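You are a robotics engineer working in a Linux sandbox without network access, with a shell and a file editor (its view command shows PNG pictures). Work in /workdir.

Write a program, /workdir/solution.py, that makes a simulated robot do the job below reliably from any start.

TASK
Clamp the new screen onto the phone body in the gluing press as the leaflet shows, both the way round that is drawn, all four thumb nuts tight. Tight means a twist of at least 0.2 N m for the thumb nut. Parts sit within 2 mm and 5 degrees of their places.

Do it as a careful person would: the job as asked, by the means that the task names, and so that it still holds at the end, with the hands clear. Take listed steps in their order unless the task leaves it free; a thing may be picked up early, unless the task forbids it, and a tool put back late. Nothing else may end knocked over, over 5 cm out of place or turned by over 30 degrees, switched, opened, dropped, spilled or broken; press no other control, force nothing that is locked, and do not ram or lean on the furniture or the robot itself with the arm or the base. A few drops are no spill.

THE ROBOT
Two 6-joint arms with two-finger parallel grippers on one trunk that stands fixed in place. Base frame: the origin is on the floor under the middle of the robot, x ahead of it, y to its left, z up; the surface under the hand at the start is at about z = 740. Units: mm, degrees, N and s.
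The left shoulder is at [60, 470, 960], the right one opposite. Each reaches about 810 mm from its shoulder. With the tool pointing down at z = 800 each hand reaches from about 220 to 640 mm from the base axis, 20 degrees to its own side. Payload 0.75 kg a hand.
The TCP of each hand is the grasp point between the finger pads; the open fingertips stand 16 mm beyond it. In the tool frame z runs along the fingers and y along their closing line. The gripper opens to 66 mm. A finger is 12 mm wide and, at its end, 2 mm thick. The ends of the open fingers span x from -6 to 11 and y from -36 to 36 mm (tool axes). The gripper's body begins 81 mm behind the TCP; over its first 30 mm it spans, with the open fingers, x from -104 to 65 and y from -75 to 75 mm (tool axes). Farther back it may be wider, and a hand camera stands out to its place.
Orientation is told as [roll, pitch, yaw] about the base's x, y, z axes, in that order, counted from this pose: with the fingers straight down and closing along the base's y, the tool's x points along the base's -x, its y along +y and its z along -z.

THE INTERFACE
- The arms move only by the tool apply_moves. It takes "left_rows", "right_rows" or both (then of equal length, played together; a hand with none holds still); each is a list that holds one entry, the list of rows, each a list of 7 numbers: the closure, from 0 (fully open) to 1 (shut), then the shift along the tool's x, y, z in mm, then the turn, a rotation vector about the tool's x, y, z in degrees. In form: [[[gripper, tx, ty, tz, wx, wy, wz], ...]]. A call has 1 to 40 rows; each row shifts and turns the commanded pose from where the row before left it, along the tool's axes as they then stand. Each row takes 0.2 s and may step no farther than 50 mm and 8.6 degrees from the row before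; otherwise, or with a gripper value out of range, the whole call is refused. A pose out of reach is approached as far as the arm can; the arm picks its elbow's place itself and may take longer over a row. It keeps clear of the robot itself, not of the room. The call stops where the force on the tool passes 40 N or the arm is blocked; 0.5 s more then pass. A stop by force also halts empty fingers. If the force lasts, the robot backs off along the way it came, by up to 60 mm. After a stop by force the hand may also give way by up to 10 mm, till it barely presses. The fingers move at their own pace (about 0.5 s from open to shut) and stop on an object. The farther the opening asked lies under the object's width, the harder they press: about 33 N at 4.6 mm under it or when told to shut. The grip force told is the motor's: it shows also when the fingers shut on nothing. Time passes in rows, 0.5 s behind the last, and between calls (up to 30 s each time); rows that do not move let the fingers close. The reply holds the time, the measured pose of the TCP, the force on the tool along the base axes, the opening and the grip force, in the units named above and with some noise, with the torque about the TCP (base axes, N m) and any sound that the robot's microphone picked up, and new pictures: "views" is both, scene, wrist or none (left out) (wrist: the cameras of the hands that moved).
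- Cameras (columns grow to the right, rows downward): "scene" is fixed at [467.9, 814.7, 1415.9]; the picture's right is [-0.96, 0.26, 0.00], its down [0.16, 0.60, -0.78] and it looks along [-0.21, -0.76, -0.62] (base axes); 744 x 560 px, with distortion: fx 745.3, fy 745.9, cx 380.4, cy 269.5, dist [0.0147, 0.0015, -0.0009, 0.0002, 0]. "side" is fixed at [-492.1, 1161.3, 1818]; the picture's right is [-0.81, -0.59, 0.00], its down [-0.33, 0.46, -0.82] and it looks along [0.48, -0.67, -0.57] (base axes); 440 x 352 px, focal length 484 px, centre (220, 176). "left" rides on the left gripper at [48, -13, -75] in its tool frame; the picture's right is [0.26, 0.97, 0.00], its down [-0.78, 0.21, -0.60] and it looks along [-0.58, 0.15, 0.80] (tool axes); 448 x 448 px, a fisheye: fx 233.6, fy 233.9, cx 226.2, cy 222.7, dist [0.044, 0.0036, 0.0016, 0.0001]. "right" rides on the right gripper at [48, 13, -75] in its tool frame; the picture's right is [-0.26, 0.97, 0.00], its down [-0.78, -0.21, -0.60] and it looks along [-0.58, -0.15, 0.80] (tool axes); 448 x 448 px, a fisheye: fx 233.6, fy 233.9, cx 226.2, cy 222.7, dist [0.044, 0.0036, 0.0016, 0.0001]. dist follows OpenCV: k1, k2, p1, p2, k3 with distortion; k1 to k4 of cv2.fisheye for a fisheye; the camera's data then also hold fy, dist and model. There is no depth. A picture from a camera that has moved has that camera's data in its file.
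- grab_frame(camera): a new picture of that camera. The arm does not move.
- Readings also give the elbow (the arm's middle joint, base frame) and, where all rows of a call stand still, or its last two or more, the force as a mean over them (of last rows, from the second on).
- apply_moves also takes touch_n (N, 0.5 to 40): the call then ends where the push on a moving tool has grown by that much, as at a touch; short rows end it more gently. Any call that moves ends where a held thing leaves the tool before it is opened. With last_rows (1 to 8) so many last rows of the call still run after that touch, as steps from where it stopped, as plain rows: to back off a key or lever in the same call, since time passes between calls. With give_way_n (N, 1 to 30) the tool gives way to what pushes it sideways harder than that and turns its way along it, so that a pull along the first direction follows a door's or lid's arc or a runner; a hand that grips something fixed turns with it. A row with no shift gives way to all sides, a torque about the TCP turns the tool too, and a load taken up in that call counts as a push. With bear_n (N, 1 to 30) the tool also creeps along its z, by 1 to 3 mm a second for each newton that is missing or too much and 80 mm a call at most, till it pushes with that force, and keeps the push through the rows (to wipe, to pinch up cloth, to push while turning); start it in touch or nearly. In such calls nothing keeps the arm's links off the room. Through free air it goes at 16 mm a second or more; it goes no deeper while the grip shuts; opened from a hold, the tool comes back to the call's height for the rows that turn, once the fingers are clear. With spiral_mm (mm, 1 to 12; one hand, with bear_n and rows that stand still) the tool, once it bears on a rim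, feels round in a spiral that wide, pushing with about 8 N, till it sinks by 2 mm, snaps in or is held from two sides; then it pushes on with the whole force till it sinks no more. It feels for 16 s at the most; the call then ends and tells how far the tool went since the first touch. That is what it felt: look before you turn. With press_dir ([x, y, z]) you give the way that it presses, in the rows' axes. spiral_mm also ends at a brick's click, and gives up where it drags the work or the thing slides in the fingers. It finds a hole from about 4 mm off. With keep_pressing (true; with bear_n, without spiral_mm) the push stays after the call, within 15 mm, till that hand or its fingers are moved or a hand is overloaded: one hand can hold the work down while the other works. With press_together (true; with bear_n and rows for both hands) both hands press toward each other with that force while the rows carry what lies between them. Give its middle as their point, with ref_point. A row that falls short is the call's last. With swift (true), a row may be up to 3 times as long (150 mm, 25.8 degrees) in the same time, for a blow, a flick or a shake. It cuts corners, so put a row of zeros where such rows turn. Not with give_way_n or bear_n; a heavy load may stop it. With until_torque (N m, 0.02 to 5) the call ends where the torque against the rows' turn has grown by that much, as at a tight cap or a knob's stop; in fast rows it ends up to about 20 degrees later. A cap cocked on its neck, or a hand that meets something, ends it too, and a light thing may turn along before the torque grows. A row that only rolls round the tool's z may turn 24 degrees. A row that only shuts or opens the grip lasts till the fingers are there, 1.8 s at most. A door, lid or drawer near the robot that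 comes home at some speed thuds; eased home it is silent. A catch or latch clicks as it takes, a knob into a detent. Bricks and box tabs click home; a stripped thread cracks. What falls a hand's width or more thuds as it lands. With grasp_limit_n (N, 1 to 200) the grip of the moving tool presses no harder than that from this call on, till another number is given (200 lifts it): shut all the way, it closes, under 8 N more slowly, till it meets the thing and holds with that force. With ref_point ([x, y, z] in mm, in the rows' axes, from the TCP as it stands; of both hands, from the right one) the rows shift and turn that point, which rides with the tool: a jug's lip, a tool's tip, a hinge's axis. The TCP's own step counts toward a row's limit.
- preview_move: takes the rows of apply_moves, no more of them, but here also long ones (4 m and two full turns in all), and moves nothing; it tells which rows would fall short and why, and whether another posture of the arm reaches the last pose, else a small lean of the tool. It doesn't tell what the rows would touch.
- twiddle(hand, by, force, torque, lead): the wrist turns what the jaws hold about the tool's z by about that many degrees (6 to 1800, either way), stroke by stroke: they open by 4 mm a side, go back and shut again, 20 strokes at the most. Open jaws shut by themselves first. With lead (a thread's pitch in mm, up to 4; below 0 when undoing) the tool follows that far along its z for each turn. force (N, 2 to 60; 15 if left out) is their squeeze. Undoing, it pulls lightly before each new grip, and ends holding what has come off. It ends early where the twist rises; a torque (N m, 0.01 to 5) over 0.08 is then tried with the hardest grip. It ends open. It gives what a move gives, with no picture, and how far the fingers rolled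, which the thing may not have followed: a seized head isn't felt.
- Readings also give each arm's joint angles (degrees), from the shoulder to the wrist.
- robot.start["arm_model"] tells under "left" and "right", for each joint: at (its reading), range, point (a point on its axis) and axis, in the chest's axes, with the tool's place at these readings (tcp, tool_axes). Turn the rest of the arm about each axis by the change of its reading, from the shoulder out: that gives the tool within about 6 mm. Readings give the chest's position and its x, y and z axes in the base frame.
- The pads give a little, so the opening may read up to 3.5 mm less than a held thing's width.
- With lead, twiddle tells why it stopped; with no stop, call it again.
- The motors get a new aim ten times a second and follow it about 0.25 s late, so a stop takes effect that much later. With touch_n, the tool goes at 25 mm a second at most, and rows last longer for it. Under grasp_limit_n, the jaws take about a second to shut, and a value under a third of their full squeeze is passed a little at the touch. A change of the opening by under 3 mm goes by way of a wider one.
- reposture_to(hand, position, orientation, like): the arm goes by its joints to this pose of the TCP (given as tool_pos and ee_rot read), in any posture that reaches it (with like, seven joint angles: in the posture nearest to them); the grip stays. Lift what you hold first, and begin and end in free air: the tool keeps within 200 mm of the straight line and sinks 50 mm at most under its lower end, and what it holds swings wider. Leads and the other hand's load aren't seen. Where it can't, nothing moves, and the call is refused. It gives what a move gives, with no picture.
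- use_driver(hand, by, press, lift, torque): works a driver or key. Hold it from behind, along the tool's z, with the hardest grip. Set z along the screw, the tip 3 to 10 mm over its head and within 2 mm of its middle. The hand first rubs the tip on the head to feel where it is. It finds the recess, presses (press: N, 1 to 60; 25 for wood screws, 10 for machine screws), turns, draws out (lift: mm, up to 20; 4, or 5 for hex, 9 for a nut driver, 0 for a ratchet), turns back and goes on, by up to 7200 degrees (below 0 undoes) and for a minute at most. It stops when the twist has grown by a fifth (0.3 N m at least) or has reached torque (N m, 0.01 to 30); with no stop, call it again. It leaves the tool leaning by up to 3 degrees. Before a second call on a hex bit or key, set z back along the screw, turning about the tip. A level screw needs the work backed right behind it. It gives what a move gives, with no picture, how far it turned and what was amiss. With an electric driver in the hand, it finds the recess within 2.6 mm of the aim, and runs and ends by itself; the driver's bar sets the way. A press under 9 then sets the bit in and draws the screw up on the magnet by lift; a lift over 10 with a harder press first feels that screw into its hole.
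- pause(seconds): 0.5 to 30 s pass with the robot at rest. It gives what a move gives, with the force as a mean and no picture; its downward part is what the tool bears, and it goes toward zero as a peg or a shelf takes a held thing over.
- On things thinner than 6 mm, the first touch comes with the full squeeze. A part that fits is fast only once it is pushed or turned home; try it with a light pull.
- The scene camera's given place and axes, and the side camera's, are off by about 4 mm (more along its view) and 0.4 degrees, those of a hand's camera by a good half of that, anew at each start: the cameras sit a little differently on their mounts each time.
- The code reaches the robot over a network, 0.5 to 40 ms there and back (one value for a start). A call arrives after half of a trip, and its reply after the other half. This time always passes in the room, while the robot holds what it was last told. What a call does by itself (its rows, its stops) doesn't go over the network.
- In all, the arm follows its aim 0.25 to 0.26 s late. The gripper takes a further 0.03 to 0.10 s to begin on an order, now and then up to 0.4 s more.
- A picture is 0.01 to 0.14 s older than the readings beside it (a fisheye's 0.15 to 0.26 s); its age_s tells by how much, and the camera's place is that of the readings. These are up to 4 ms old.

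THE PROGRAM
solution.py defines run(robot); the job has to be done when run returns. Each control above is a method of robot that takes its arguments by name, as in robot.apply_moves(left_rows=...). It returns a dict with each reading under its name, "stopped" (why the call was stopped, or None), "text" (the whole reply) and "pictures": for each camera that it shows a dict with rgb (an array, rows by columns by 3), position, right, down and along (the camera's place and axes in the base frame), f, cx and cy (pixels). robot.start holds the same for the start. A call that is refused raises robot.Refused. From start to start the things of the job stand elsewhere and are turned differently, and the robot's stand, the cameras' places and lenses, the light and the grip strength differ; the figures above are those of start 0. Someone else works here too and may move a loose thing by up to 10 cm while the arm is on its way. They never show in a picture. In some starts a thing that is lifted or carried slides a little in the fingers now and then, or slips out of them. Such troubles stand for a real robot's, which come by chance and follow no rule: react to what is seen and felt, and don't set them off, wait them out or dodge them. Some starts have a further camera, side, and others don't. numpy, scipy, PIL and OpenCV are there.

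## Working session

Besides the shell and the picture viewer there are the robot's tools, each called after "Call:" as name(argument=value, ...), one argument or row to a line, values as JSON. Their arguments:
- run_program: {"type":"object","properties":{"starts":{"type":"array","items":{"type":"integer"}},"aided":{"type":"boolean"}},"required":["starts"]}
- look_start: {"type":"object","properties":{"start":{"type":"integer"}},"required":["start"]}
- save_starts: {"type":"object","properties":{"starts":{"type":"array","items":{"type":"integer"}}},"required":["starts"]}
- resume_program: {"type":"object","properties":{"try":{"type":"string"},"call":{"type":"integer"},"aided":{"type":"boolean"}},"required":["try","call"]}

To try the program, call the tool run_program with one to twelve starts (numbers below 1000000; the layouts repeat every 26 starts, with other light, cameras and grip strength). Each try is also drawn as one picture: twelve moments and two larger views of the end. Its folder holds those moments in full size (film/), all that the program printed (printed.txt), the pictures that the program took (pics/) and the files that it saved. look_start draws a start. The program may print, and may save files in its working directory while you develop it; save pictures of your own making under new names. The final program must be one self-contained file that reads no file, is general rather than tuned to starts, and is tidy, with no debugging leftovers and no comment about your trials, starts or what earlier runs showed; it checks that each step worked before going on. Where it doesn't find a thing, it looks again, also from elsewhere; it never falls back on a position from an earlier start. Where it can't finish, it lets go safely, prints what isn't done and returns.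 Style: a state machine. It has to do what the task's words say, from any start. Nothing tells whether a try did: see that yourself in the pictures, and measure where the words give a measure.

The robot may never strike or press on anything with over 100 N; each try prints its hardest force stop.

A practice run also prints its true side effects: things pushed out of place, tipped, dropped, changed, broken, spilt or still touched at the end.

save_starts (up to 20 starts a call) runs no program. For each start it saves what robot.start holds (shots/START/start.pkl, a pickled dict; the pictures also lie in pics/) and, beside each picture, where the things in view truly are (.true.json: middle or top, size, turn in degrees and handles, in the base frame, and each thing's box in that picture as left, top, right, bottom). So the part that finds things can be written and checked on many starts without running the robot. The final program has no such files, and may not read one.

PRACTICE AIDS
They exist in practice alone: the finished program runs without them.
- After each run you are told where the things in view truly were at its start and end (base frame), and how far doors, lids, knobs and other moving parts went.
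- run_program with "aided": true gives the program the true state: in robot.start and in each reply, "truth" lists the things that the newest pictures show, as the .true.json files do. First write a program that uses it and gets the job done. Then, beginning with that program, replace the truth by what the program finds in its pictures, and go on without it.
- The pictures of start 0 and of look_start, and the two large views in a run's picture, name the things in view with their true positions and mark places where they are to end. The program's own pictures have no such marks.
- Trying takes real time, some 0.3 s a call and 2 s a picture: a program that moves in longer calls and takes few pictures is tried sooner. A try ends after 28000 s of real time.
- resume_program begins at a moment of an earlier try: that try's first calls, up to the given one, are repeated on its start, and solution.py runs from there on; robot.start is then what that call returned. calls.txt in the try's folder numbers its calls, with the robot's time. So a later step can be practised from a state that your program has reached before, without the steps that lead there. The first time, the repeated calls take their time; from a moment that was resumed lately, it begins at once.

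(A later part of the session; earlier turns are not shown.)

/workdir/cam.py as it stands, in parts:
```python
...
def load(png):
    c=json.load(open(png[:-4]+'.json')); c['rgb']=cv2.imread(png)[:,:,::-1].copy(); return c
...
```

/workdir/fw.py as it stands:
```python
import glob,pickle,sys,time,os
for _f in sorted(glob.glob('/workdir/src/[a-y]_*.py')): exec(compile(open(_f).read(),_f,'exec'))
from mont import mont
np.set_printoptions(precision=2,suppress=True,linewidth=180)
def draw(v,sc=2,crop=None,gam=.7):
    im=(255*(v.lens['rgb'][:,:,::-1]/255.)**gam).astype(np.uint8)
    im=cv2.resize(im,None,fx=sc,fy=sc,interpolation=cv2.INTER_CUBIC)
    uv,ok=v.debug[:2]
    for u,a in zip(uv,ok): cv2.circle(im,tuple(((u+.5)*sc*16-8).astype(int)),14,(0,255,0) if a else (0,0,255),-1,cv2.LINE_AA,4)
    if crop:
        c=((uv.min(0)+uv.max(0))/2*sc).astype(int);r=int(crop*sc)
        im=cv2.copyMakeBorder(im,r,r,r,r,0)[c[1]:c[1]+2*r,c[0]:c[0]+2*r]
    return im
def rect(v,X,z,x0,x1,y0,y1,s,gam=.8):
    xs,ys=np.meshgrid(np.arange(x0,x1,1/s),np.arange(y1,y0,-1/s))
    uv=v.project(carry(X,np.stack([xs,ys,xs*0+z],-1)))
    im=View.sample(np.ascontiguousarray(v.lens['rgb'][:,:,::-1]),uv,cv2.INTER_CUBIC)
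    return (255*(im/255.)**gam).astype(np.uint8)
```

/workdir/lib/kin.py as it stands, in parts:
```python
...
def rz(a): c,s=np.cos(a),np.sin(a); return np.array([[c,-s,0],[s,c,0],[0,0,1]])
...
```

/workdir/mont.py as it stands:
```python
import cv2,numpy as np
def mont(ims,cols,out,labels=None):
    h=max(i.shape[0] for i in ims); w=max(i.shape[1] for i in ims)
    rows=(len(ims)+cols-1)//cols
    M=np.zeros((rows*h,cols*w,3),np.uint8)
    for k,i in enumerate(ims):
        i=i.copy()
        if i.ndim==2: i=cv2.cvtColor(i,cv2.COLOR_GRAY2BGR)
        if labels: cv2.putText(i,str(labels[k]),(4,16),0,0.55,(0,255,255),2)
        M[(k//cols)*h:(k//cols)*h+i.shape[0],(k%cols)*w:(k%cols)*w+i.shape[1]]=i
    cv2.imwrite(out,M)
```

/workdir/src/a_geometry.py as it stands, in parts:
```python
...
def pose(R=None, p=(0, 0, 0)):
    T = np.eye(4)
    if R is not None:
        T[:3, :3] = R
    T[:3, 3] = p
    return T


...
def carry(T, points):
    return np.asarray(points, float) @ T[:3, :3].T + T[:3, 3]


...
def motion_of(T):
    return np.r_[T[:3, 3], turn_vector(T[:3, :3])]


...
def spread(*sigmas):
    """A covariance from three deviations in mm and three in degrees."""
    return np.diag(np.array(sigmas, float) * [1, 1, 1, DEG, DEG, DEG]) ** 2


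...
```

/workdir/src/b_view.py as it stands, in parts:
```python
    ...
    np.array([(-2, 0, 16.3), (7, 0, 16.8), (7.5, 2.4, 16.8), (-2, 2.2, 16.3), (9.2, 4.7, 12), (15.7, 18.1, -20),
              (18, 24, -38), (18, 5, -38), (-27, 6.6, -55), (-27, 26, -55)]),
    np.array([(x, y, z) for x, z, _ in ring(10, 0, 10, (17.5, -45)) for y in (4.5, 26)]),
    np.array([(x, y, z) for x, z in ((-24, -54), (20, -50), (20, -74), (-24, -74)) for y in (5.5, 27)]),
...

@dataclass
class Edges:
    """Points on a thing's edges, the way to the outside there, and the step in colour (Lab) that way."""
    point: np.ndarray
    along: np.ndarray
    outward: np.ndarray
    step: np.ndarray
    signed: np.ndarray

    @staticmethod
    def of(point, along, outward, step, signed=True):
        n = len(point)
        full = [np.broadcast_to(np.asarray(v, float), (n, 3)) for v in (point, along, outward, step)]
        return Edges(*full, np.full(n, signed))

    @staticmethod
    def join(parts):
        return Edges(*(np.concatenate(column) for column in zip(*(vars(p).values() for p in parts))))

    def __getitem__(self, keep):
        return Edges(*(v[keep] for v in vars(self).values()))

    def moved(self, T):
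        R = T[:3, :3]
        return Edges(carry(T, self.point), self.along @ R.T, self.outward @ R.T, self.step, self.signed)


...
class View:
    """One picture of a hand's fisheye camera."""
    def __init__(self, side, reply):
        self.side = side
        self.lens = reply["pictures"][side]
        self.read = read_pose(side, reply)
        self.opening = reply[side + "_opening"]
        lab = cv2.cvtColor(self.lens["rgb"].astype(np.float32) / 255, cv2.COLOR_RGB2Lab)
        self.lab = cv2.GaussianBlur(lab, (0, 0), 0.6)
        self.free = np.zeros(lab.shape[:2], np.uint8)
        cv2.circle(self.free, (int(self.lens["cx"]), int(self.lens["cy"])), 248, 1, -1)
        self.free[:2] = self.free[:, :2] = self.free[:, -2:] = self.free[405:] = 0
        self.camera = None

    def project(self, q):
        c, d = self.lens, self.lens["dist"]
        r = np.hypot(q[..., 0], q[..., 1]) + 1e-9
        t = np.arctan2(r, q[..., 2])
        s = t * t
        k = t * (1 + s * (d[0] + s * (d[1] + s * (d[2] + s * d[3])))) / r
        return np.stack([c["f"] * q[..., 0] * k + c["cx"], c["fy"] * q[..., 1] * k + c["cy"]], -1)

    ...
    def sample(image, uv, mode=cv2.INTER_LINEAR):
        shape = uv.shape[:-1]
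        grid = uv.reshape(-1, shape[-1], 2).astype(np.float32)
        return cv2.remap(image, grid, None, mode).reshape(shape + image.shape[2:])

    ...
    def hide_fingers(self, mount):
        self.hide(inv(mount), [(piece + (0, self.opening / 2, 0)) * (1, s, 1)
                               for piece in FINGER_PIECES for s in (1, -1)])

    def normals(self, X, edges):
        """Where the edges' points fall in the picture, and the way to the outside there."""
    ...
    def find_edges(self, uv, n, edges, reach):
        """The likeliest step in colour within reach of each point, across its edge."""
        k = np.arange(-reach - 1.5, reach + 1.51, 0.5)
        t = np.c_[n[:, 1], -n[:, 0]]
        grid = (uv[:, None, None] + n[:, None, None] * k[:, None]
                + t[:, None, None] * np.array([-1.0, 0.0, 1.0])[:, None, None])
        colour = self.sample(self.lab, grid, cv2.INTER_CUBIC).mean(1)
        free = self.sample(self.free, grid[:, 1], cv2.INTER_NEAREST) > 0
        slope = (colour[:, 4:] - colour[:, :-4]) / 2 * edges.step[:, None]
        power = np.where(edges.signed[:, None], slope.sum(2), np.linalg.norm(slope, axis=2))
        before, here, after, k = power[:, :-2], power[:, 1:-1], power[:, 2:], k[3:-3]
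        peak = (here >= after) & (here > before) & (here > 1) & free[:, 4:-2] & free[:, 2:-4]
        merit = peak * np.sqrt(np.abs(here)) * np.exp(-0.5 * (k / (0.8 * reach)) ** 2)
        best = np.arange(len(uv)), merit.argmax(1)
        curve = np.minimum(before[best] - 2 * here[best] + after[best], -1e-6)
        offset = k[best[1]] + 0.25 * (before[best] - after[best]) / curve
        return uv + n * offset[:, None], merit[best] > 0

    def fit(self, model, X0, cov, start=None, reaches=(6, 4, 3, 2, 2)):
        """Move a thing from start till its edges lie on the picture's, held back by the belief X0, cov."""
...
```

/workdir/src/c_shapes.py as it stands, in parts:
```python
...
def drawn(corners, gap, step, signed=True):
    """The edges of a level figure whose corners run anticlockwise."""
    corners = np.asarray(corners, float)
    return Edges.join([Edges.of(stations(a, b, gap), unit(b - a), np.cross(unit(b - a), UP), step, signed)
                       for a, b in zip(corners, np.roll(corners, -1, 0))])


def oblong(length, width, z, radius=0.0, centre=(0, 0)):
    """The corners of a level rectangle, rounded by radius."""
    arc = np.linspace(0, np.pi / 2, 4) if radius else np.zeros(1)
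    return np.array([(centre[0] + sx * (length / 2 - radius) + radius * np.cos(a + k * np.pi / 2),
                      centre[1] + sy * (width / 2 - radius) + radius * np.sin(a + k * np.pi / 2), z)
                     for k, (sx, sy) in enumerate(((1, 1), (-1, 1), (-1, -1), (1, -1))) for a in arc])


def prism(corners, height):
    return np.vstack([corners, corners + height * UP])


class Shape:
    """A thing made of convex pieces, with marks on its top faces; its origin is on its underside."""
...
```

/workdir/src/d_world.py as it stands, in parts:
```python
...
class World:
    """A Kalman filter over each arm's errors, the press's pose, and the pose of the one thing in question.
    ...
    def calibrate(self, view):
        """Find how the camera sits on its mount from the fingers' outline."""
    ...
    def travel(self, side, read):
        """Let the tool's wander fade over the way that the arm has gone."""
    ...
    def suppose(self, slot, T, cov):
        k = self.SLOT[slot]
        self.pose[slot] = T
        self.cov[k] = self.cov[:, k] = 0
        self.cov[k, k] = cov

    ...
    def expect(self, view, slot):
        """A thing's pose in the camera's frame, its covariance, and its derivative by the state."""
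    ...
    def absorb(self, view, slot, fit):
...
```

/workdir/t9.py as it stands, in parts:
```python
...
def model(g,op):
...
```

View /workdir/v/a.png

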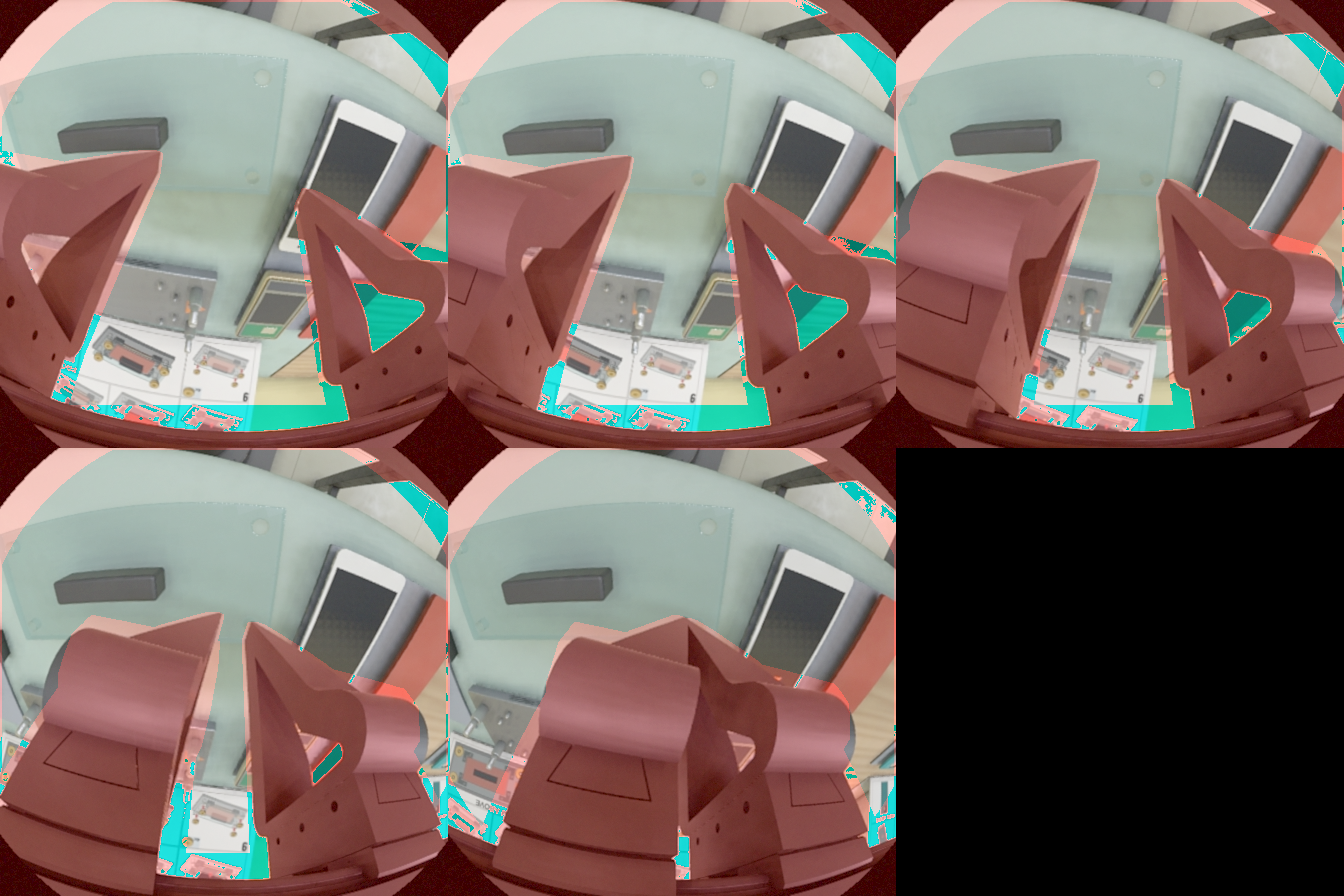

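```bash
cd /workdir; sed -i 's/(18, 24, -38), (18, 5, -38)/(17, 22, -36), (17, 5, -36)/; s/for y in (4.5, 26)/for y in (4.5, 28)/; s/248, 1, -1/256, 1, -1/' src/b_view.py
cat > t17.py <<'E'
exec(open('fw.py').read())
BASE=Shape([prism(oblong(220,110,0),12)],3,(.6,1.5,1),False,[drawn([(-106,0,12),(-84,-13,12),(-84,13,12)],1.5,(0,-.15,-.15))])
def search(v,model,X0,shifts,turns):
    e=model(inv(X0)[:3,3])[::3];best=(-1,None)
    g=[cv2.GaussianBlur(cv2.Sobel(v.lab,cv2.CV_32F,*d)/8,(0,0),1.2)*v.free[...,None] for d in ((1,0),(0,1))]
    for a in turns:
        X=X0@pose(rz(a));uv,n=v.normals(X,e)
        uv=v.project(carry(X,e.point[None]+shifts[:,None]))
        s=(v.sample(g[0],uv)*n[:,:1]+v.sample(g[1],uv)*n[:,1:])*e.step
        s=np.minimum(np.where(e.signed,s.sum(2),np.linalg.norm(s,axis=2)),2).sum(1);i=s.argmax()
        if s[i]>best[0]: best=(s[i],X@pose(None,shifts[i]))
    return best[1]
def grid(r,st,zs=(0,)): a=np.arange(-r,r+.01,st);return np.array(list(itertools.product(a,a,zs)))
out={}
if __name__=='__main__':
 ims=[]
 for st in (0,3,8,13):
  L=pickle.load(open(f'runs/005_start{st}/log.pkl','rb'));W=World()
  B=[t for t in L[0]['truth'] if t['name']=='press base'][0]
  TB=pose(rz(np.radians(B['yaw'])),B['centre'][:2]+[740])
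  W.calibrate(View('left',L[2]));W.suppose('press',TB,spread(.4,.4,.2,.1,.1,.3))
  for i in list(range(19,7,-1))+[21]:
    v=View('left',L[i]);v.hide_fingers(W.mount['left']);W.travel('left',v.read)
    X0,S,H=W.expect(v,'press');t=time.time()
    start=search(v,BASE,X0,grid(24,2,(-10,-5,0,5,10)),np.arange(-6,7,1.5)*DEG) if i==19 else search(v,BASE,X0,grid(6,1.5),np.arange(-2,3,1)*DEG)
    f=v.fit(BASE,X0,S,start);d=motion_of(inv(X0)@f.X);W.absorb(v,'press',f)
    print(st,i,round(f.share,2),f.count,round(np.std(v.debug[2][v.debug[1]]),2),d/[1,1,1,DEG,DEG,DEG],round(d@np.linalg.solve(S,d),1),W.error['left'][:6]/DEG,round(time.time()-t,2))
    if st==3 and i<20: ims.append(draw(v,1.1))
  out[st]=W
 mont(ims,4,'v/a.png');pickle.dump({k:(w.mount,w.error,w.cov) for k,w in out.items()},open('w17.pkl','wb'))
E
python t17.py
```

```text
0 19 0.85 207 0.26 [-2.44  7.49 -7.38  0.62  0.05  1.05] 2.4 [-0.33 -0.81 -0.23 -0.71  1.34  1.  ] 0.69
0 18 0.81 119 0.22 [ 1.28 -1.68  2.51 -0.4  -0.23 -0.22] 6.1 [-0.45 -0.74  0.01 -0.29  0.96  0.41] 0.04
0 17 0.9 157 0.25 [ 0.84 -2.44  4.99 -0.06 -0.53 -0.19] 31.7 [-0.39 -0.17 -0.68 -0.3   1.53  0.43] 0.04
0 16 0.51 95 0.4 [-0.52  3.27  0.83 -0.35 -0.09  0.68] 25.1 [-0.52 -0.51  0.29  0.17  0.29  0.37] 0.04
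0 15 0.93 234 0.25 [ 1.23 -2.78  2.78 -0.03 -0.42 -0.38] 15.0 [-0.52 -0.39  0.32  0.43  0.09  0.15] 0.05
0 14 0.88 230 0.3 [ 1.29 -1.93  0.07 -0.06  0.2  -0.06] 9.0 [-0.4  -0.41  0.44  0.21 -0.17  0.34] 0.07
0 13 0.97 256 0.24 [ 0.38 -0.83  0.62  0.05 -0.06 -0.14] 2.4 [-0.4  -0.38  0.4   0.23 -0.13  0.25] 0.04
0 12 0.97 265 0.23 [-0.39 -0.23  0.42 -0.04  0.01  0.07] 1.0 [-0.39 -0.37  0.4   0.24 -0.15  0.27] 0.04
0 11 0.67 158 0.36 [-0.1  -0.08  1.74  0.26 -0.29 -0.06] 4.3 [-0.38 -0.25  0.23  0.2   0.02  0.31] 0.04
0 10 0.9 219 0.33 [-0.29 -0.68 -0.02 -0.26  0.03  0.02] 1.6 [-0.38 -0.26  0.26  0.23 -0.02  0.32] 0.04
0 9 0.8 157 0.25 [-0.07 -0.86 -0.36 -0.12  0.11 -0.13] 1.9 [-0.39 -0.25  0.25  0.23 -0.03  0.23] 0.04
0 8 0.84 185 0.32 [-0.28  1.18 -0.45 -0.25 -0.23  0.25] 5.3 [-0.41 -0.25  0.24  0.24 -0.01  0.29] 0.05
0 21 0.65 39 0.18 [-0.2  -0.62 -0.28 -0.03  0.03 -0.06] 0.6 [-0.41 -0.24  0.2   0.22  0.01  0.22] 0.04
3 19 0.79 180 0.18 [15.01  4.61  3.81  0.71 -2.94  1.93] 2.3 [0.09 0.03 0.11 0.84 2.49 1.9 ] 0.92
3 18 0.92 111 0.22 [-1.92 -2.62 -2.8   0.45  0.48 -0.05] 5.9 [ 0.44  0.17 -0.62  0.19  3.09  2.32] 0.06
3 17 0.75 117 0.24 [ 0.48 -3.67  1.93 -0.36  0.01 -0.18] 20.4 [ 0.58  0.48 -1.14  0.01  3.42  2.51] 0.06
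3 16 0.55 96 0.36 [ 0.68  1.88  1.67  0.2  -0.29  0.24] 15.2 [ 0.64  0.28 -0.59 -0.08  2.8   2.71] 0.06
3 15 0.8 201 0.32 [ 1.05 -2.8   1.83 -0.37 -0.91 -0.45] 10.2 [ 0.51  0.37 -0.58  0.39  2.71  2.21] 0.07
3 14 0.87 221 0.3 [-1.12  0.57  1.59  0.46 -0.16  0.3 ] 6.2 [ 0.4   0.58 -0.97  0.53  3.09  1.94] 0.07
3 13 0.9 231 0.25 [ 0.22 -0.37  0.75  0.24 -0.22 -0.12] 2.2 [ 0.41  0.62 -1.02  0.51  3.15  1.92] 0.07
3 12 0.97 253 0.24 [-0.15 -0.57  0.55  0.   -0.19 -0.02] 2.1 [ 0.42  0.64 -1.02  0.52  3.14  1.93] 0.07
3 11 0.77 180 0.37 [ 0.47 -1.17  2.54  0.28 -0.55 -0.1 ] 11.2 [ 0.48  0.8  -1.29  0.4   3.42  2.08] 0.07
3 10 0.91 215 0.27 [-0.46 -1.42 -0.19 -0.16  0.01  0.09] 6.0 [ 0.49  0.78 -1.22  0.45  3.33  2.16] 0.07
3 9 0.8 155 0.22 [-0.34 -0.5  -0.2  -0.04  0.05 -0.08] 0.9 [ 0.48  0.78 -1.22  0.44  3.32  2.1 ] 0.06
3 8 0.86 178 0.26 [-0.8   0.92 -1.34 -0.    0.12  0.11] 4.4 [ 0.48  0.76 -1.22  0.42  3.32  2.14] 0.07
3 21 0.7 54 0.27 [ 0.46 -1.26  0.63 -0.06 -0.12 -0.26] 3.1 [ 0.48  0.77 -1.24  0.41  3.33  2.04] 0.06
8 19 0.95 184 0.18 [-9.97  4.78  2.32  0.77  1.37 -2.13] 3.2 [-0.14  0.25  0.13  1.9   0.33 -2.96] 0.92
8 18 0.91 84 0.25 [ 0.45 -0.54 -0.79  0.19 -0.18  0.06] 0.9 [-0.17  0.15  0.28  1.94  0.15 -2.91] 0.06
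8 17 0.89 109 0.21 [ 0.57  1.53 -0.37  0.21  0.22 -0.23] 3.0 [-0.29  0.25 -0.04  2.11  0.51 -3.2 ] 0.06
8 16 0.51 78 0.22 [-1.18 -3.37  1.62  0.03 -0.16  0.26] 33.4 [-0.03 -0.16  1.07  1.67 -0.99 -2.66] 0.06
8 15 0.84 215 0.36 [-0.86  0.27 -0.46  0.18  0.95 -0.68] 8.1 [-0.23 -0.1   0.89  2.06 -0.65 -3.29] 0.07
8 14 0.83 217 0.28 [ 1.36 -2.02 -0.16 -0.4  -0.48  0.73] 8.6 [-0.33  0.02  0.65  2.26 -0.29 -3.39] 0.07
8 13 0.85 226 0.25 [-1.97  2.05  0.42  0.21  0.31 -0.42] 12.9 [-0.36  0.06  0.52  2.38 -0.09 -3.64] 0.07
8 12 0.88 222 0.33 [ 1.1  -0.63  0.2  -0.14 -0.03 -0.03] 3.3 [-0.36  0.09  0.47  2.32 -0.08 -3.65] 0.07
8 11 0.7 162 0.3 [-2.61  1.48  1.35 -0.29  0.72 -0.27] 12.8 [-0.24  0.16  0.37  2.07  0.1  -3.43] 0.07
8 10 0.9 208 0.28 [ 1.18 -0.02  0.47  0.13 -0.25  0.08] 4.1 [-0.23  0.18  0.35  2.01  0.11 -3.38] 0.07
8 9 0.78 110 0.36 [ 0.8  -0.39 -1.4   0.11 -0.34 -0.21] 8.7 [-0.21  0.16  0.35  1.96  0.11 -3.29] 0.07
8 8 0.64 137 0.24 [-0.52 -0.96  0.12 -0.11  0.11  0.21] 1.7 [-0.22  0.15  0.36  1.96  0.13 -3.24] 0.06
8 21 0.91 39 0.27 [-1.26  2.69  0.99  0.2   0.08 -0.17] 17.4 [-0.22  0.19  0.31  1.91  0.12 -3.48] 0.04
13 19 0.86 200 0.31 [ 6.33 11.33 -0.76  2.19  0.02 -1.29] 2.9 [ 0.45 -0.61  0.13 -1.52  2.19 -0.13] 0.74
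13 18 0.89 116 0.25 [ 0.74 -1.99 -0.95  0.23  0.3  -0.27] 2.5 [ 0.75 -0.58 -0.1  -1.96  2.43  0.15] 0.05
13 17 0.7 129 0.21 [ 0.59 -0.59  0.97  0.26 -0.4   0.08] 2.5 [ 0.76 -0.39 -0.48 -1.97  2.87  0.24] 0.05
13 16 0.44 77 0.36 [ 0.2   4.74  1.44 -0.1   0.11  0.79] 54.1 [ 1.01 -0.92  0.94 -2.31  1.    0.96] 0.05
13 15 0.9 228 0.3 [ 1.73 -4.09  3.98 -0.11 -0.64 -0.6 ] 29.1 [ 0.95 -0.7   0.91 -1.88  0.72  0.45] 0.05
13 14 0.83 217 0.33 [-0.65 -1.12  0.11 -0.15  0.1   0.1 ] 2.9 [ 0.99 -0.63  0.76 -2.01  0.84  0.59] 0.06
13 13 0.91 239 0.26 [ 0.9  -0.56  0.54  0.18  0.08 -0.17] 4.6 [ 1.01 -0.6   0.7  -2.02  0.93  0.56] 0.06
13 12 0.94 239 0.25 [-0.22 -0.31  0.4   0.08 -0.01  0.02] 1.0 [ 1.03 -0.58  0.69 -2.02  0.92  0.59] 0.05
13 11 0.72 158 0.33 [ 0.83 -0.52  2.4   0.44 -0.27 -0.19] 8.3 [ 1.08 -0.45  0.49 -2.14  1.14  0.65] 0.05
13 10 0.9 202 0.27 [ 0.14 -1.57  0.57 -0.11 -0.05  0.08] 7.1 [ 1.1  -0.43  0.51 -2.08  1.09  0.72] 0.04
13 9 0.81 136 0.22 [-0.37  0.74 -1.48 -0.14  0.31 -0.18] 10.0 [ 1.12 -0.46  0.52 -2.12  1.11  0.88] 0.05
13 8 0.8 181 0.3 [ 0.15  0.14  0.41 -0.1  -0.27  0.2 ] 1.2 [ 1.11 -0.45  0.51 -2.1   1.13  0.9 ] 0.05
13 21 0.86 57 0.29 [ 0.12 -2.2  -0.07 -0.1  -0.01 -0.2 ] 6.6 [ 1.1  -0.42  0.46 -2.16  1.16  0.64] 0.04
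```

View /workdir/v/a.png

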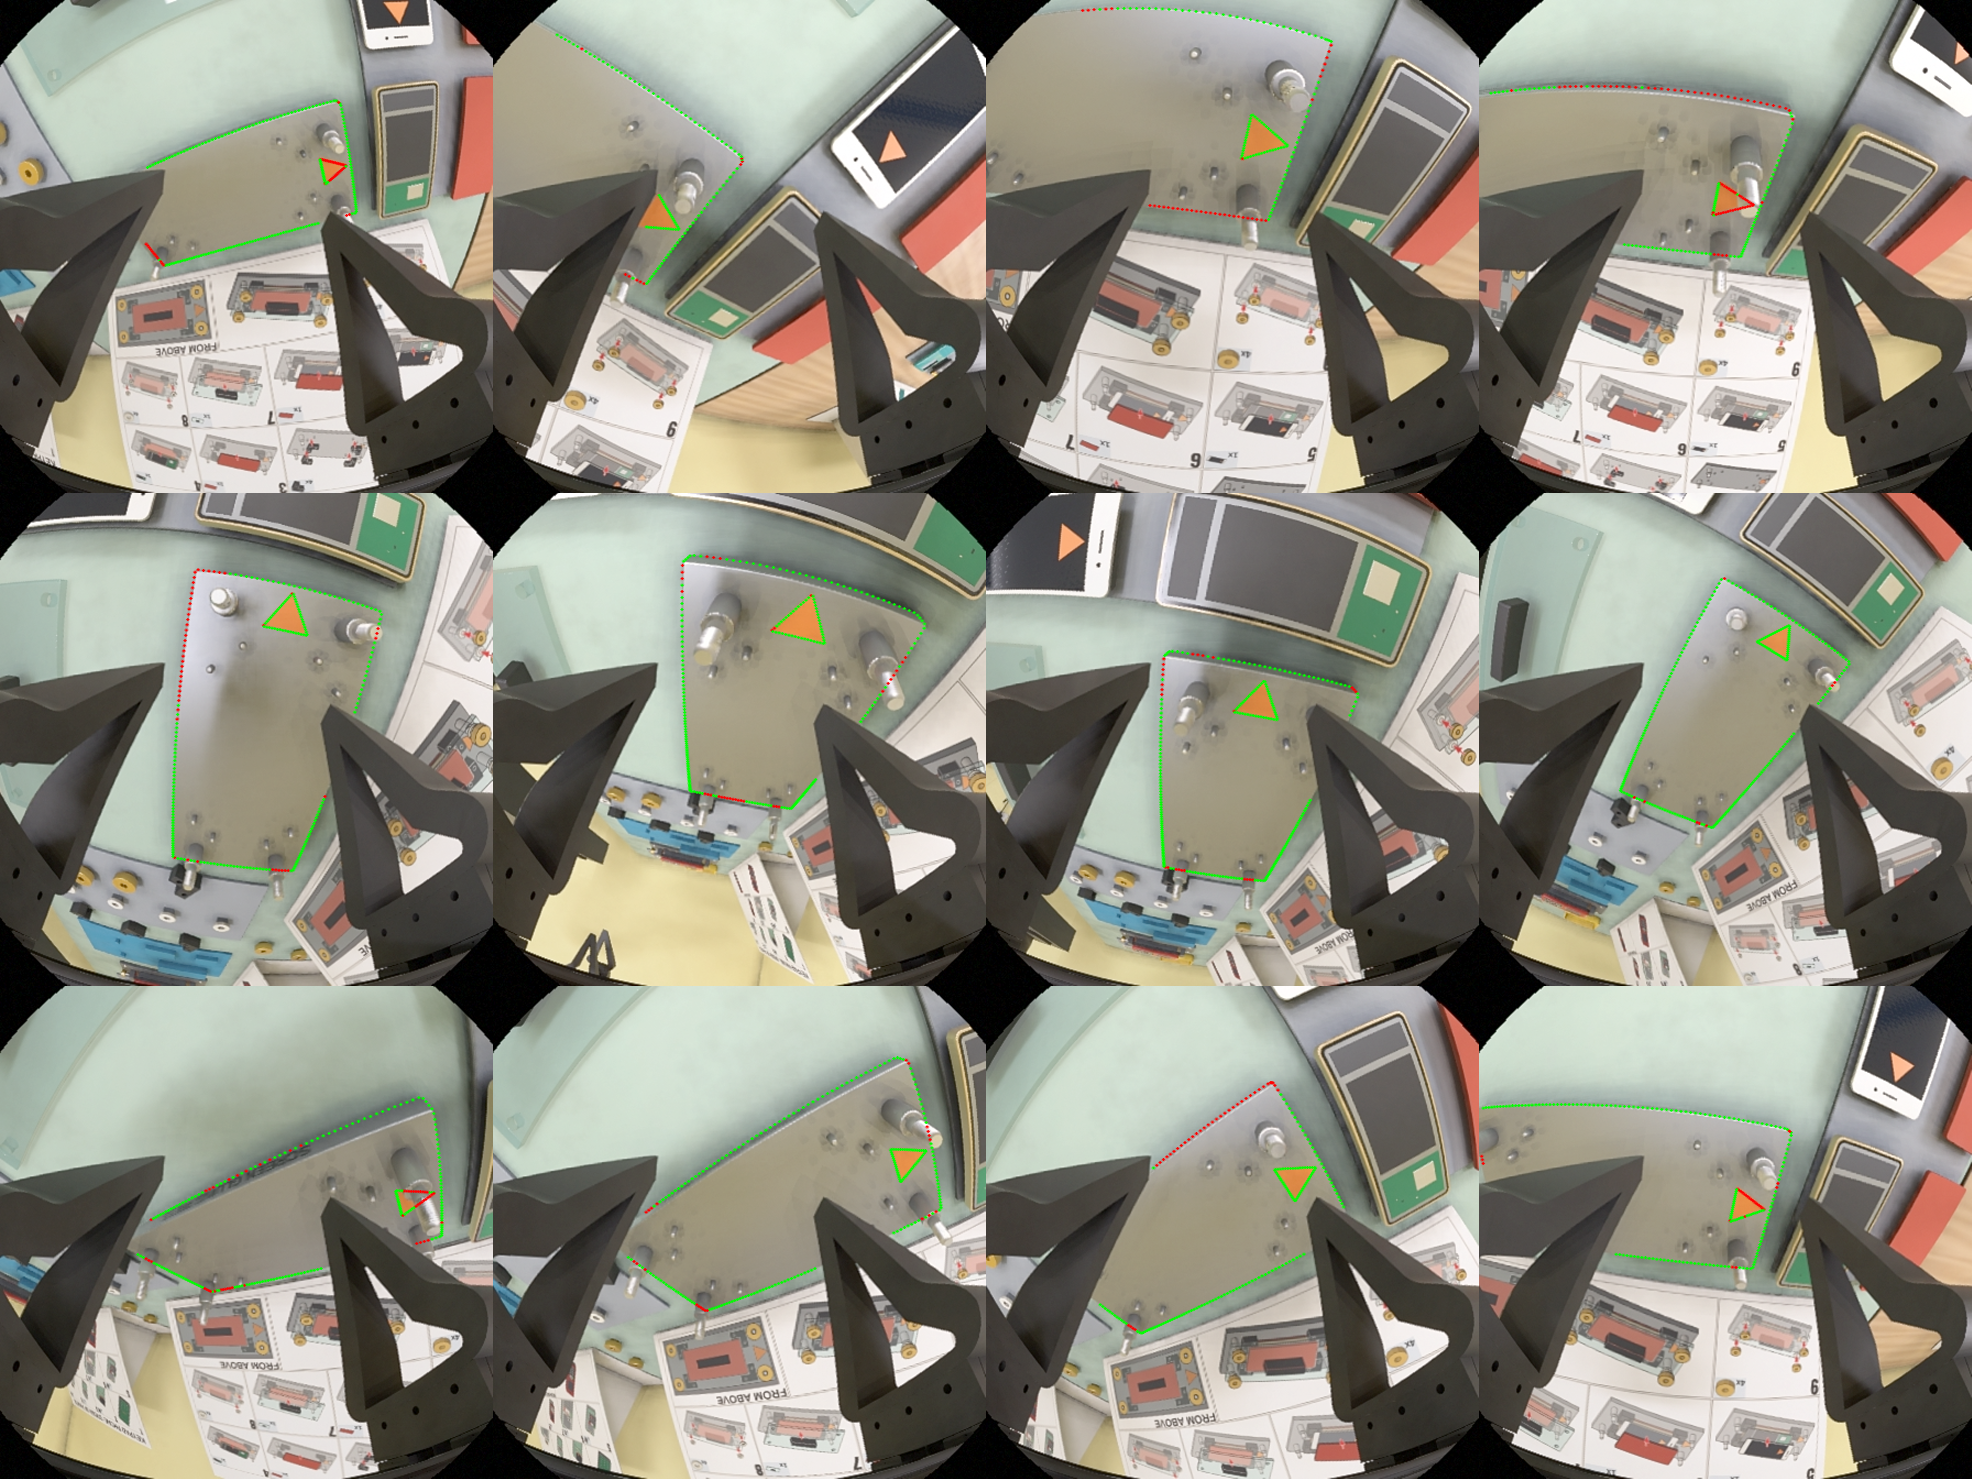

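```bash
cd /workdir; cat > t18.py <<'E'
exec(open('fw.py').read())
ims=[]
for st,i,x,y in ((3,16,300,130),(3,15,200,100),(3,11,350,140),(0,9,270,130),(8,8,270,140),(13,17,280,180)):
  L=pickle.load(open(f'runs/005_start{st}/log.pkl','rb'))
  im=L[i]['pictures']['left']['rgb'][y-60:y+60,x-60:x+60].astype(np.float32)
  f=cv2.GaussianBlur(im,(0,0),.6)+4
  g=np.log(f[...,1]/f[...,0]);b=np.log(f[...,1]/f[...,2])
  for a in (im[:,:,::-1],np.clip(g*900+100,0,255)): ims.append(cv2.resize(a.astype(np.uint8),None,fx=4,fy=4,interpolation=cv2.INTER_CUBIC))
mont(ims,4,'v/a.png')
E
python t18.py
```

```text
(no output)
```

View /workdir/v/a.png

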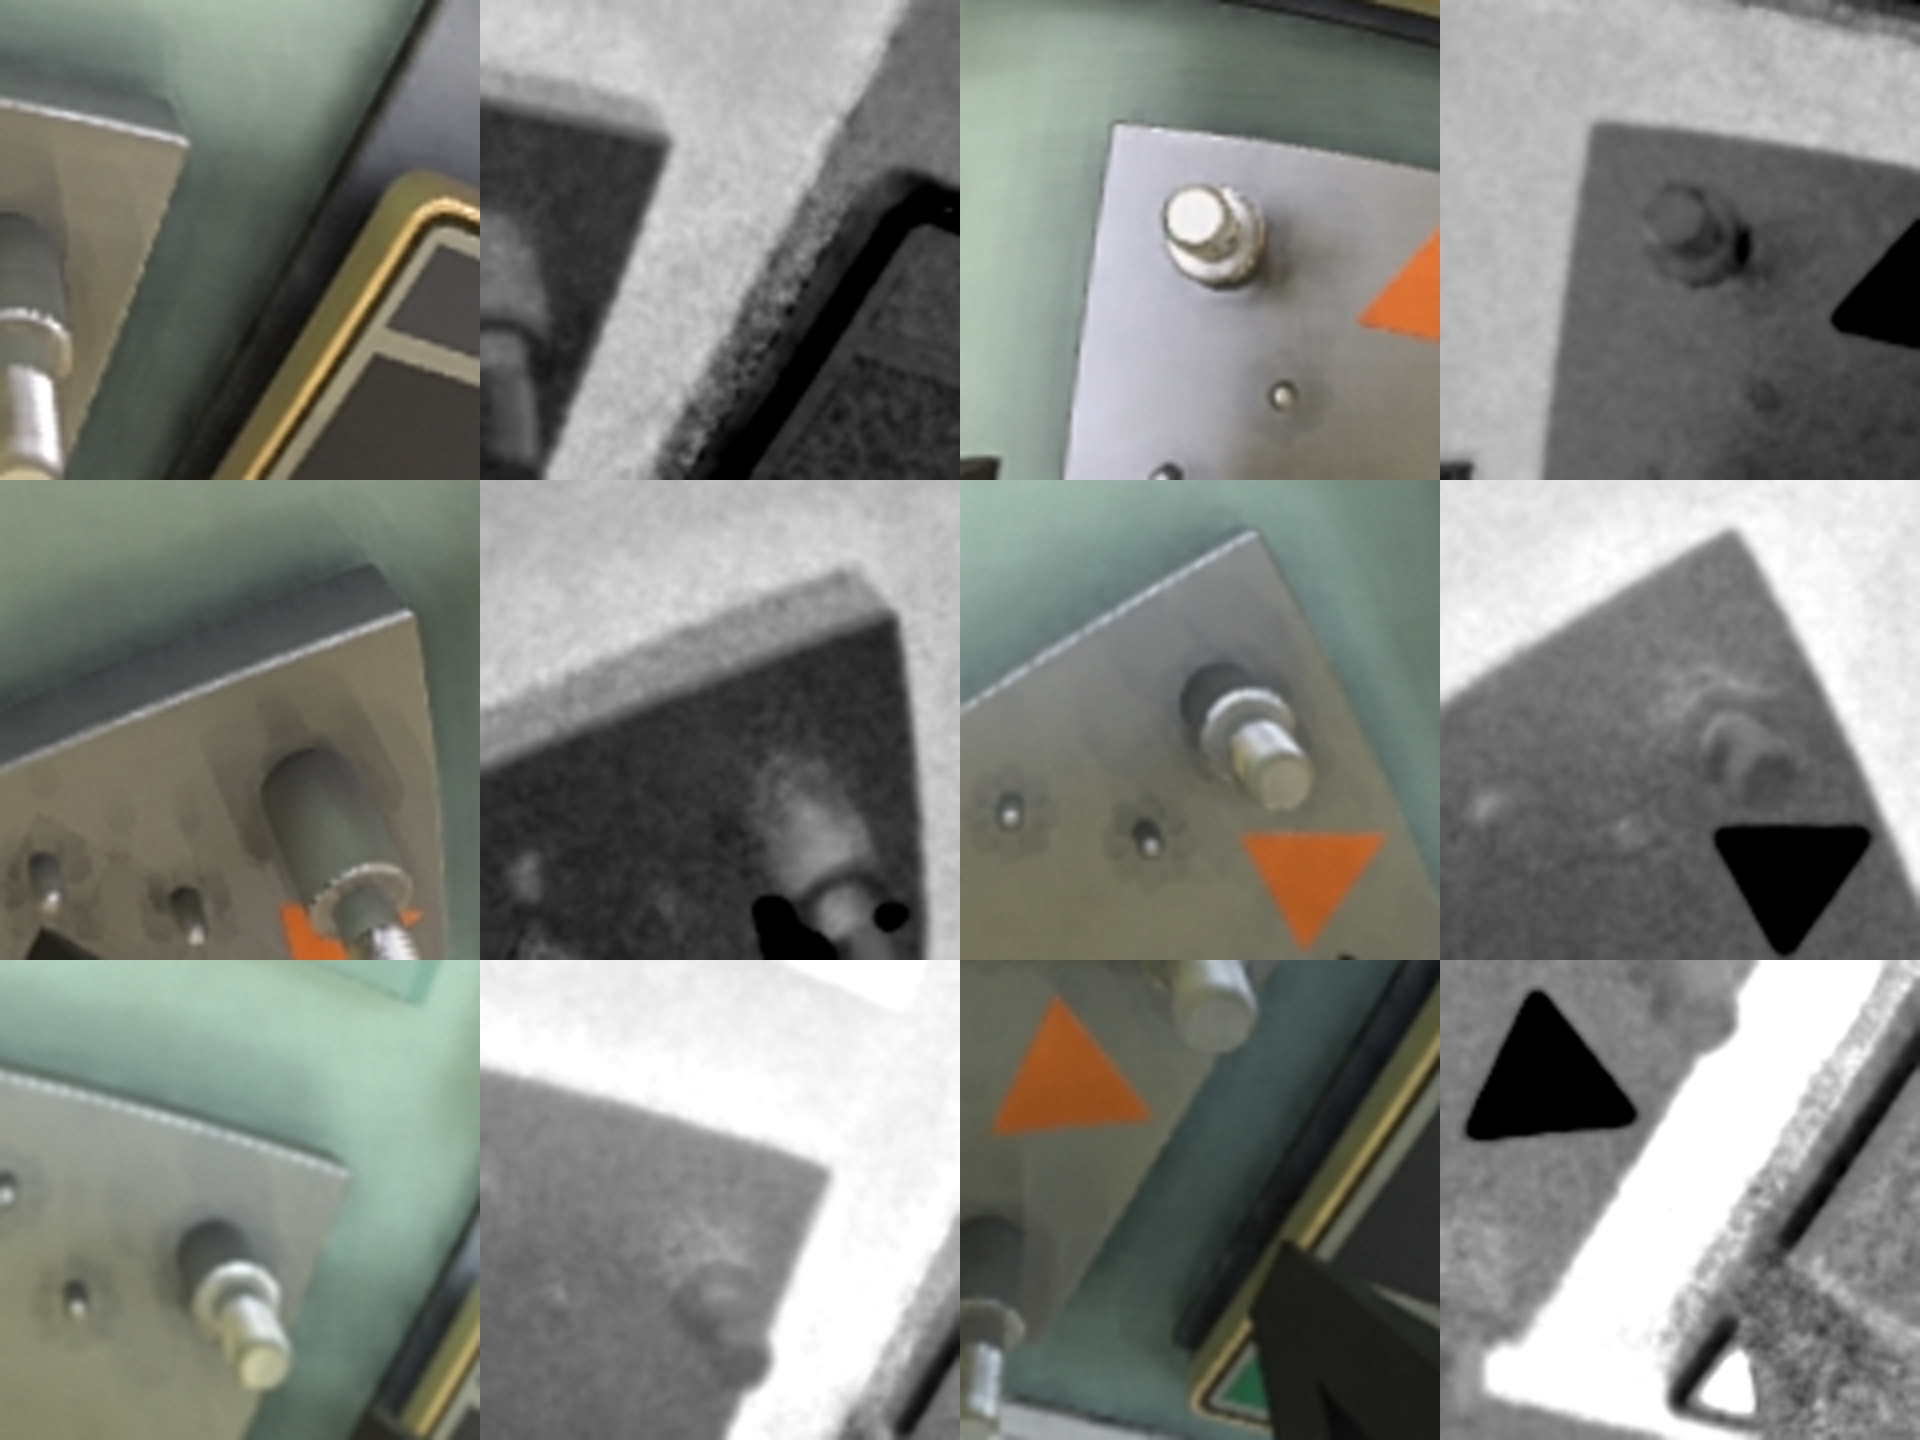

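```bash
cd /workdir; python - <<'E'
import re
p='src/b_view.py';s=open(p).read()
s=s.replace('''        lab = cv2.cvtColor(self.lens["rgb"].astype(np.float32) / 255, cv2.COLOR_RGB2Lab)
        self.lab = cv2.GaussianBlur(lab, (0, 0), 0.6)
        self.free = np.zeros(lab.shape[:2], np.uint8)
''','''        self.colour = colours(self.lens["rgb"])
        self.free = np.zeros(self.colour.shape[:2], np.uint8)
''').replace('self.sample(self.lab,','self.sample(self.colour,').replace("step in colour (Lab) that way","step in colour that way")
s=s.replace('''@dataclass
class Edges:''','''def colours(rgb):
    """Lightness, green against red and green against blue; shadows leave the last two alone."""
    r, g, b = cv2.split(cv2.GaussianBlur(rgb.astype(np.float32), (0, 0), 0.6) + 6)
    return cv2.merge([(r + 2 * g + b - 24) / 10.2, 100 * np.log(g / r), 100 * np.log(g / b)])


@dataclass
class Edges:''')
open(p,'w').write(s)
s=open('t17.py').read()
s=s.replace("BASE=Shape([prism(oblong(220,110,0),12)],3,(.6,1.5,1),False,[drawn([(-106,0,12),(-84,-13,12),(-84,13,12)],1.5,(0,-.15,-.15))])","BE=Edges.join([drawn(oblong(220,110,12),2.5,(0,.6,0)),drawn([(-106,0,12),(-84,-13,12),(-84,13,12)],1.5,(0,.15,0))]);BASE=lambda eye:BE").replace('v.lab','v.colour')
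s=s.replace("    if st==3 and","    uv,ok,miss,e,n,tg,fd=v.debug;k=np.linalg.norm(v.project(carry(f.X,e.point+.1*e.outward))-uv,axis=1)*10\n    for o,m,kk,a in zip(e.outward,miss,k,fd&(abs(miss)<1.5)):\n      if a: res.setdefault((tuple(np.round(o,1)),),[]).append(m/kk)\n    if st==3 and").replace('out={}','out={};res={}')
s=s.replace("    if st==3 and i<20","    if st==3 and i<20").replace(" mont(ims"," print({k:(round(np.mean(v),2),len(v)) for k,v in res.items()})\n mont(ims")
s=s.replace("res.setdefault((tuple(np.round(o,1)),),[])","res.setdefault(str(np.round(o,1))+str(stp[1]),[])").replace("for o,m,kk,a in zip(e.outward,","for stp,o,m,kk,a in zip(e.step,e.outward,")
open('t17.py','w').write(s)
E
python t17.py
```

```text
0 19 0.89 241 0.24 [-0.22  1.15  0.63  0.44  0.1   0.9 ] 0.6 [ 0.26 -0.    0.02 -0.54  0.1   1.28] 0.81
0 18 0.92 144 0.31 [-0.66 -0.3   0.8   0.08 -0.05  0.12] 1.2 [ 0.24  0.13 -0.17 -0.51  0.19  1.24] 0.04
0 17 0.91 172 0.32 [-1.54  0.23 -0.53 -0.09  0.14 -0.21] 2.7 [ 0.05  0.1  -0.1  -0.25  0.1   0.69] 0.04
0 16 0.82 167 0.34 [-0.28  0.21  0.03 -0.3  -0.09  0.28] 2.5 [-0.02  0.11 -0.07 -0.02  0.05  0.62] 0.04
0 15 0.93 273 0.23 [-0.31  0.4  -0.41  0.17 -0.05  0.01] 0.6 [-0.03  0.12 -0.12 -0.07  0.14  0.65] 0.05
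0 14 0.86 250 0.34 [-0.35  0.77  0.51 -0.02 -0.04  0.15] 1.1 [-0.09  0.15 -0.17  0.07  0.22  0.56] 0.04
0 13 0.9 268 0.3 [-0.27 -0.46 -0.26 -0.08  0.05 -0.03] 0.5 [-0.11  0.15 -0.17  0.1   0.21  0.47] 0.05
0 12 0.94 288 0.27 [ 0.01  0.44 -0.07  0.12  0.18  0.01] 1.0 [-0.11  0.14 -0.16  0.08  0.21  0.48] 0.05
0 11 0.59 160 0.3 [-0.21  0.32  0.44 -0.01 -0.02  0.11] 0.6 [-0.12  0.16 -0.18  0.1   0.22  0.46] 0.04
0 10 0.81 222 0.31 [-0.14  0.07 -0.5  -0.06  0.04 -0.08] 0.8 [-0.13  0.15 -0.19  0.1   0.23  0.45] 0.04
0 9 0.96 208 0.23 [-0.29 -0.46  0.01  0.01  0.2  -0.07] 1.4 [-0.13  0.16 -0.19  0.09  0.22  0.41] 0.05
0 8 0.88 215 0.29 [ 0.12  0.25 -0.11  0.22  0.12  0.13] 1.2 [-0.12  0.15 -0.18  0.07  0.22  0.44] 0.04
0 21 0.98 57 0.21 [-0.16 -0.01 -0.21 -0.02  0.02  0.03] 0.1 [-0.12  0.15 -0.18  0.07  0.22  0.44] 0.04
3 19 0.96 240 0.25 [16.13 -0.79  9.87  1.06 -2.56  2.01] 5.2 [0.91 0.61 0.2  0.34 1.59 2.81] 0.73
3 18 0.97 121 0.3 [-3.34 -1.46 -2.29  0.3   0.36  0.15] 8.4 [ 1.05  0.88 -0.67 -0.02  2.21  3.03] 0.04
3 17 0.95 160 0.33 [-0.98 -0.86 -1.21  0.03 -0.21 -0.34] 4.7 [ 0.95  0.93 -0.96  0.08  2.55  2.73] 0.04
3 16 0.85 159 0.32 [ 0.64 -1.53  0.26  0.15 -0.29 -0.16] 7.3 [ 1.01  1.12 -1.48 -0.19  3.22  2.84] 0.04
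3 15 0.93 269 0.28 [-1.29 -0.42 -1.57 -0.13 -0.46 -0.15] 10.0 [ 0.91  1.07 -1.5  -0.07  3.3   2.56] 0.04
3 14 0.86 245 0.28 [-1.42  2.7   1.74  0.64 -0.32  0.23] 13.9 [ 0.68  1.23 -1.82  0.29  3.76  2.05] 0.05
3 13 0.89 256 0.29 [-0.22  0.39 -0.15  0.15 -0.16  0.09] 1.9 [ 0.68  1.24 -1.84  0.27  3.78  2.08] 0.05
3 12 0.92 280 0.25 [-0.19 -0.35  0.11 -0.11 -0.01  0.01] 0.3 [ 0.68  1.24 -1.83  0.29  3.76  2.08] 0.05
3 11 0.79 208 0.31 [ 0.68 -0.18  1.34  0.05 -0.12 -0.15] 2.9 [ 0.69  1.3  -1.91  0.24  3.85  2.06] 0.05
3 10 0.88 236 0.3 [-0.48 -1.29 -0.65 -0.06  0.03  0.2 ] 7.4 [ 0.71  1.27 -1.85  0.27  3.79  2.17] 0.05
3 9 0.98 210 0.24 [-0.68  0.15 -0.11  0.02  0.17 -0.07] 1.7 [ 0.71  1.27 -1.85  0.24  3.78  2.19] 0.04
3 8 0.97 215 0.22 [-0.15 -0.18  0.29  0.03 -0.02  0.14] 0.6 [ 0.72  1.28 -1.85  0.24  3.78  2.21] 0.04
3 21 0.89 70 0.26 [-1.02  1.62 -0.74  0.3   0.1   0.02] 9.9 [ 0.72  1.25 -1.82  0.25  3.79  2.36] 0.04
8 19 0.94 210 0.2 [-9.77  5.71  2.85  0.59  0.95 -1.93] 2.0 [ 0.24  0.24  0.26  1.44  0.02 -2.25] 0.68
8 18 0.93 96 0.29 [1.08 1.32 0.13 0.03 0.12 0.04] 2.0 [ 0.17  0.41 -0.1   1.56  0.28 -2.51] 0.04
8 17 0.85 116 0.26 [ 0.89  0.09 -0.32  0.12  0.02 -0.21] 1.1 [ 0.03  0.41 -0.12  1.77  0.31 -2.91] 0.04
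8 16 0.79 129 0.25 [-0.69  1.26  0.38  0.32  0.56 -0.16] 7.1 [-0.    0.59 -0.54  1.75  0.94 -2.89] 0.04
8 15 0.78 233 0.26 [ 0.79 -0.22 -0.19 -0.    0.35 -0.08] 2.5 [-0.1   0.62 -0.64  1.83  1.08 -3.08] 0.05
8 14 0.71 206 0.31 [ 0.78 -1.94  0.75 -0.33  0.    0.02] 4.9 [-0.26  0.67 -0.72  2.12  1.28 -3.44] 0.04
8 13 0.74 221 0.29 [ 0.51  0.59 -0.11  0.14  0.04 -0.01] 1.6 [-0.29  0.67 -0.72  2.17  1.26 -3.58] 0.05
8 12 0.78 221 0.27 [-0.15 -0.51  0.06 -0.1  -0.06 -0.08] 0.8 [-0.3   0.67 -0.72  2.15  1.26 -3.6 ] 0.04
8 11 0.73 195 0.32 [-1.27  0.7   0.6   0.18  0.24 -0.18] 3.1 [-0.25  0.7  -0.75  2.05  1.33 -3.52] 0.04
8 10 0.81 211 0.27 [ 0.03  0.07  0.28  0.21 -0.09 -0.09] 1.7 [-0.25  0.7  -0.73  2.05  1.31 -3.56] 0.04
8 9 0.92 146 0.27 [ 0.66  0.45 -0.37  0.05 -0.29 -0.11] 2.5 [-0.25  0.71 -0.74  2.02  1.3  -3.59] 0.04
8 8 0.86 203 0.27 [ 0.07  0.37 -0.41  0.02 -0.1   0.11] 0.8 [-0.24  0.7  -0.73  2.02  1.29 -3.57] 0.04
8 21 1.0 45 0.15 [ 1.09 -0.09 -0.6  -0.12 -0.04 -0.06] 3.7 [-0.25  0.69 -0.73  2.01  1.32 -3.61] 0.03
13 19 0.93 239 0.27 [ 8.83  4.01  7.35  1.95  0.45 -1.34] 5.6 [ 1.33  0.29  0.47 -1.63  0.47  0.59] 0.7
13 18 0.98 131 0.27 [-1.83 -1.04 -2.27  0.29  0.5   0.06] 3.2 [ 1.5   0.34  0.   -2.11  0.93  1.01] 0.04
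13 17 0.94 186 0.29 [-0.01 -0.25 -1.49  0.14  0.37 -0.08] 2.5 [ 1.61  0.24  0.01 -2.39  0.97  1.22] 0.04
13 16 0.82 153 0.3 [ 1.31 -0.77  0.33  0.14 -0.23 -0.14] 5.3 [ 1.69  0.32 -0.28 -2.73  1.48  1.39] 0.04
13 15 0.93 271 0.26 [-0.43 -0.55 -0.88 -0.1  -0.16 -0.03] 1.8 [ 1.63  0.3  -0.33 -2.66  1.54  1.25] 0.04
13 14 0.86 255 0.35 [-1.66  2.11  0.18  0.27  0.15  0.09] 7.4 [ 1.48  0.35 -0.47 -2.38  1.85  0.94] 0.04
13 13 0.92 271 0.29 [-0.1  -0.2  -0.16 -0.09  0.05  0.03] 0.2 [ 1.47  0.35 -0.46 -2.36  1.83  0.91] 0.04
13 12 0.92 261 0.3 [ 0.05 -0.15  0.08  0.02  0.11 -0.03] 0.5 [ 1.47  0.34 -0.44 -2.36  1.81  0.92] 0.04
13 11 0.77 189 0.29 [0.75 0.15 0.21 0.16 0.05 0.05] 1.3 [ 1.49  0.31 -0.38 -2.41  1.78  0.89] 0.04
13 10 0.81 205 0.3 [ 0.13 -0.36 -0.31 -0.03  0.01  0.04] 0.7 [ 1.49  0.3  -0.38 -2.39  1.78  0.9 ] 0.04
13 9 0.95 179 0.24 [-0.66 -0.37 -0.11  0.01  0.23 -0.07] 2.0 [ 1.49  0.31 -0.39 -2.42  1.78  0.88] 0.04
13 8 0.91 228 0.28 [-0.06  0.1   0.08  0.23  0.2   0.21] 2.1 [ 1.51  0.31 -0.38 -2.44  1.77  0.94] 0.04
13 21 0.93 62 0.22 [-1.59  0.31 -0.81  0.14  0.1  -0.01] 8.2 [ 1.5   0.29 -0.37 -2.46  1.81  0.92] 0.04
{'[ 0.  1. -0.]0.6': (np.float64(-0.05), 2608), '[-1.  0.  0.]0.6': (np.float64(0.01), 1710), '[ 0. -1.  0.]0.6': (np.float64(-0.03), 3322), '[1. 0. 0.]0.6': (np.float64(0.18), 1146), '[-0.5 -0.9  0. ]0.15': (np.float64(0.26), 647), '[1. 0. 0.]0.15': (np.float64(0.17), 714), '[-0.5  0.9  0. ]0.15': (np.float64(0.51), 605)}
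```

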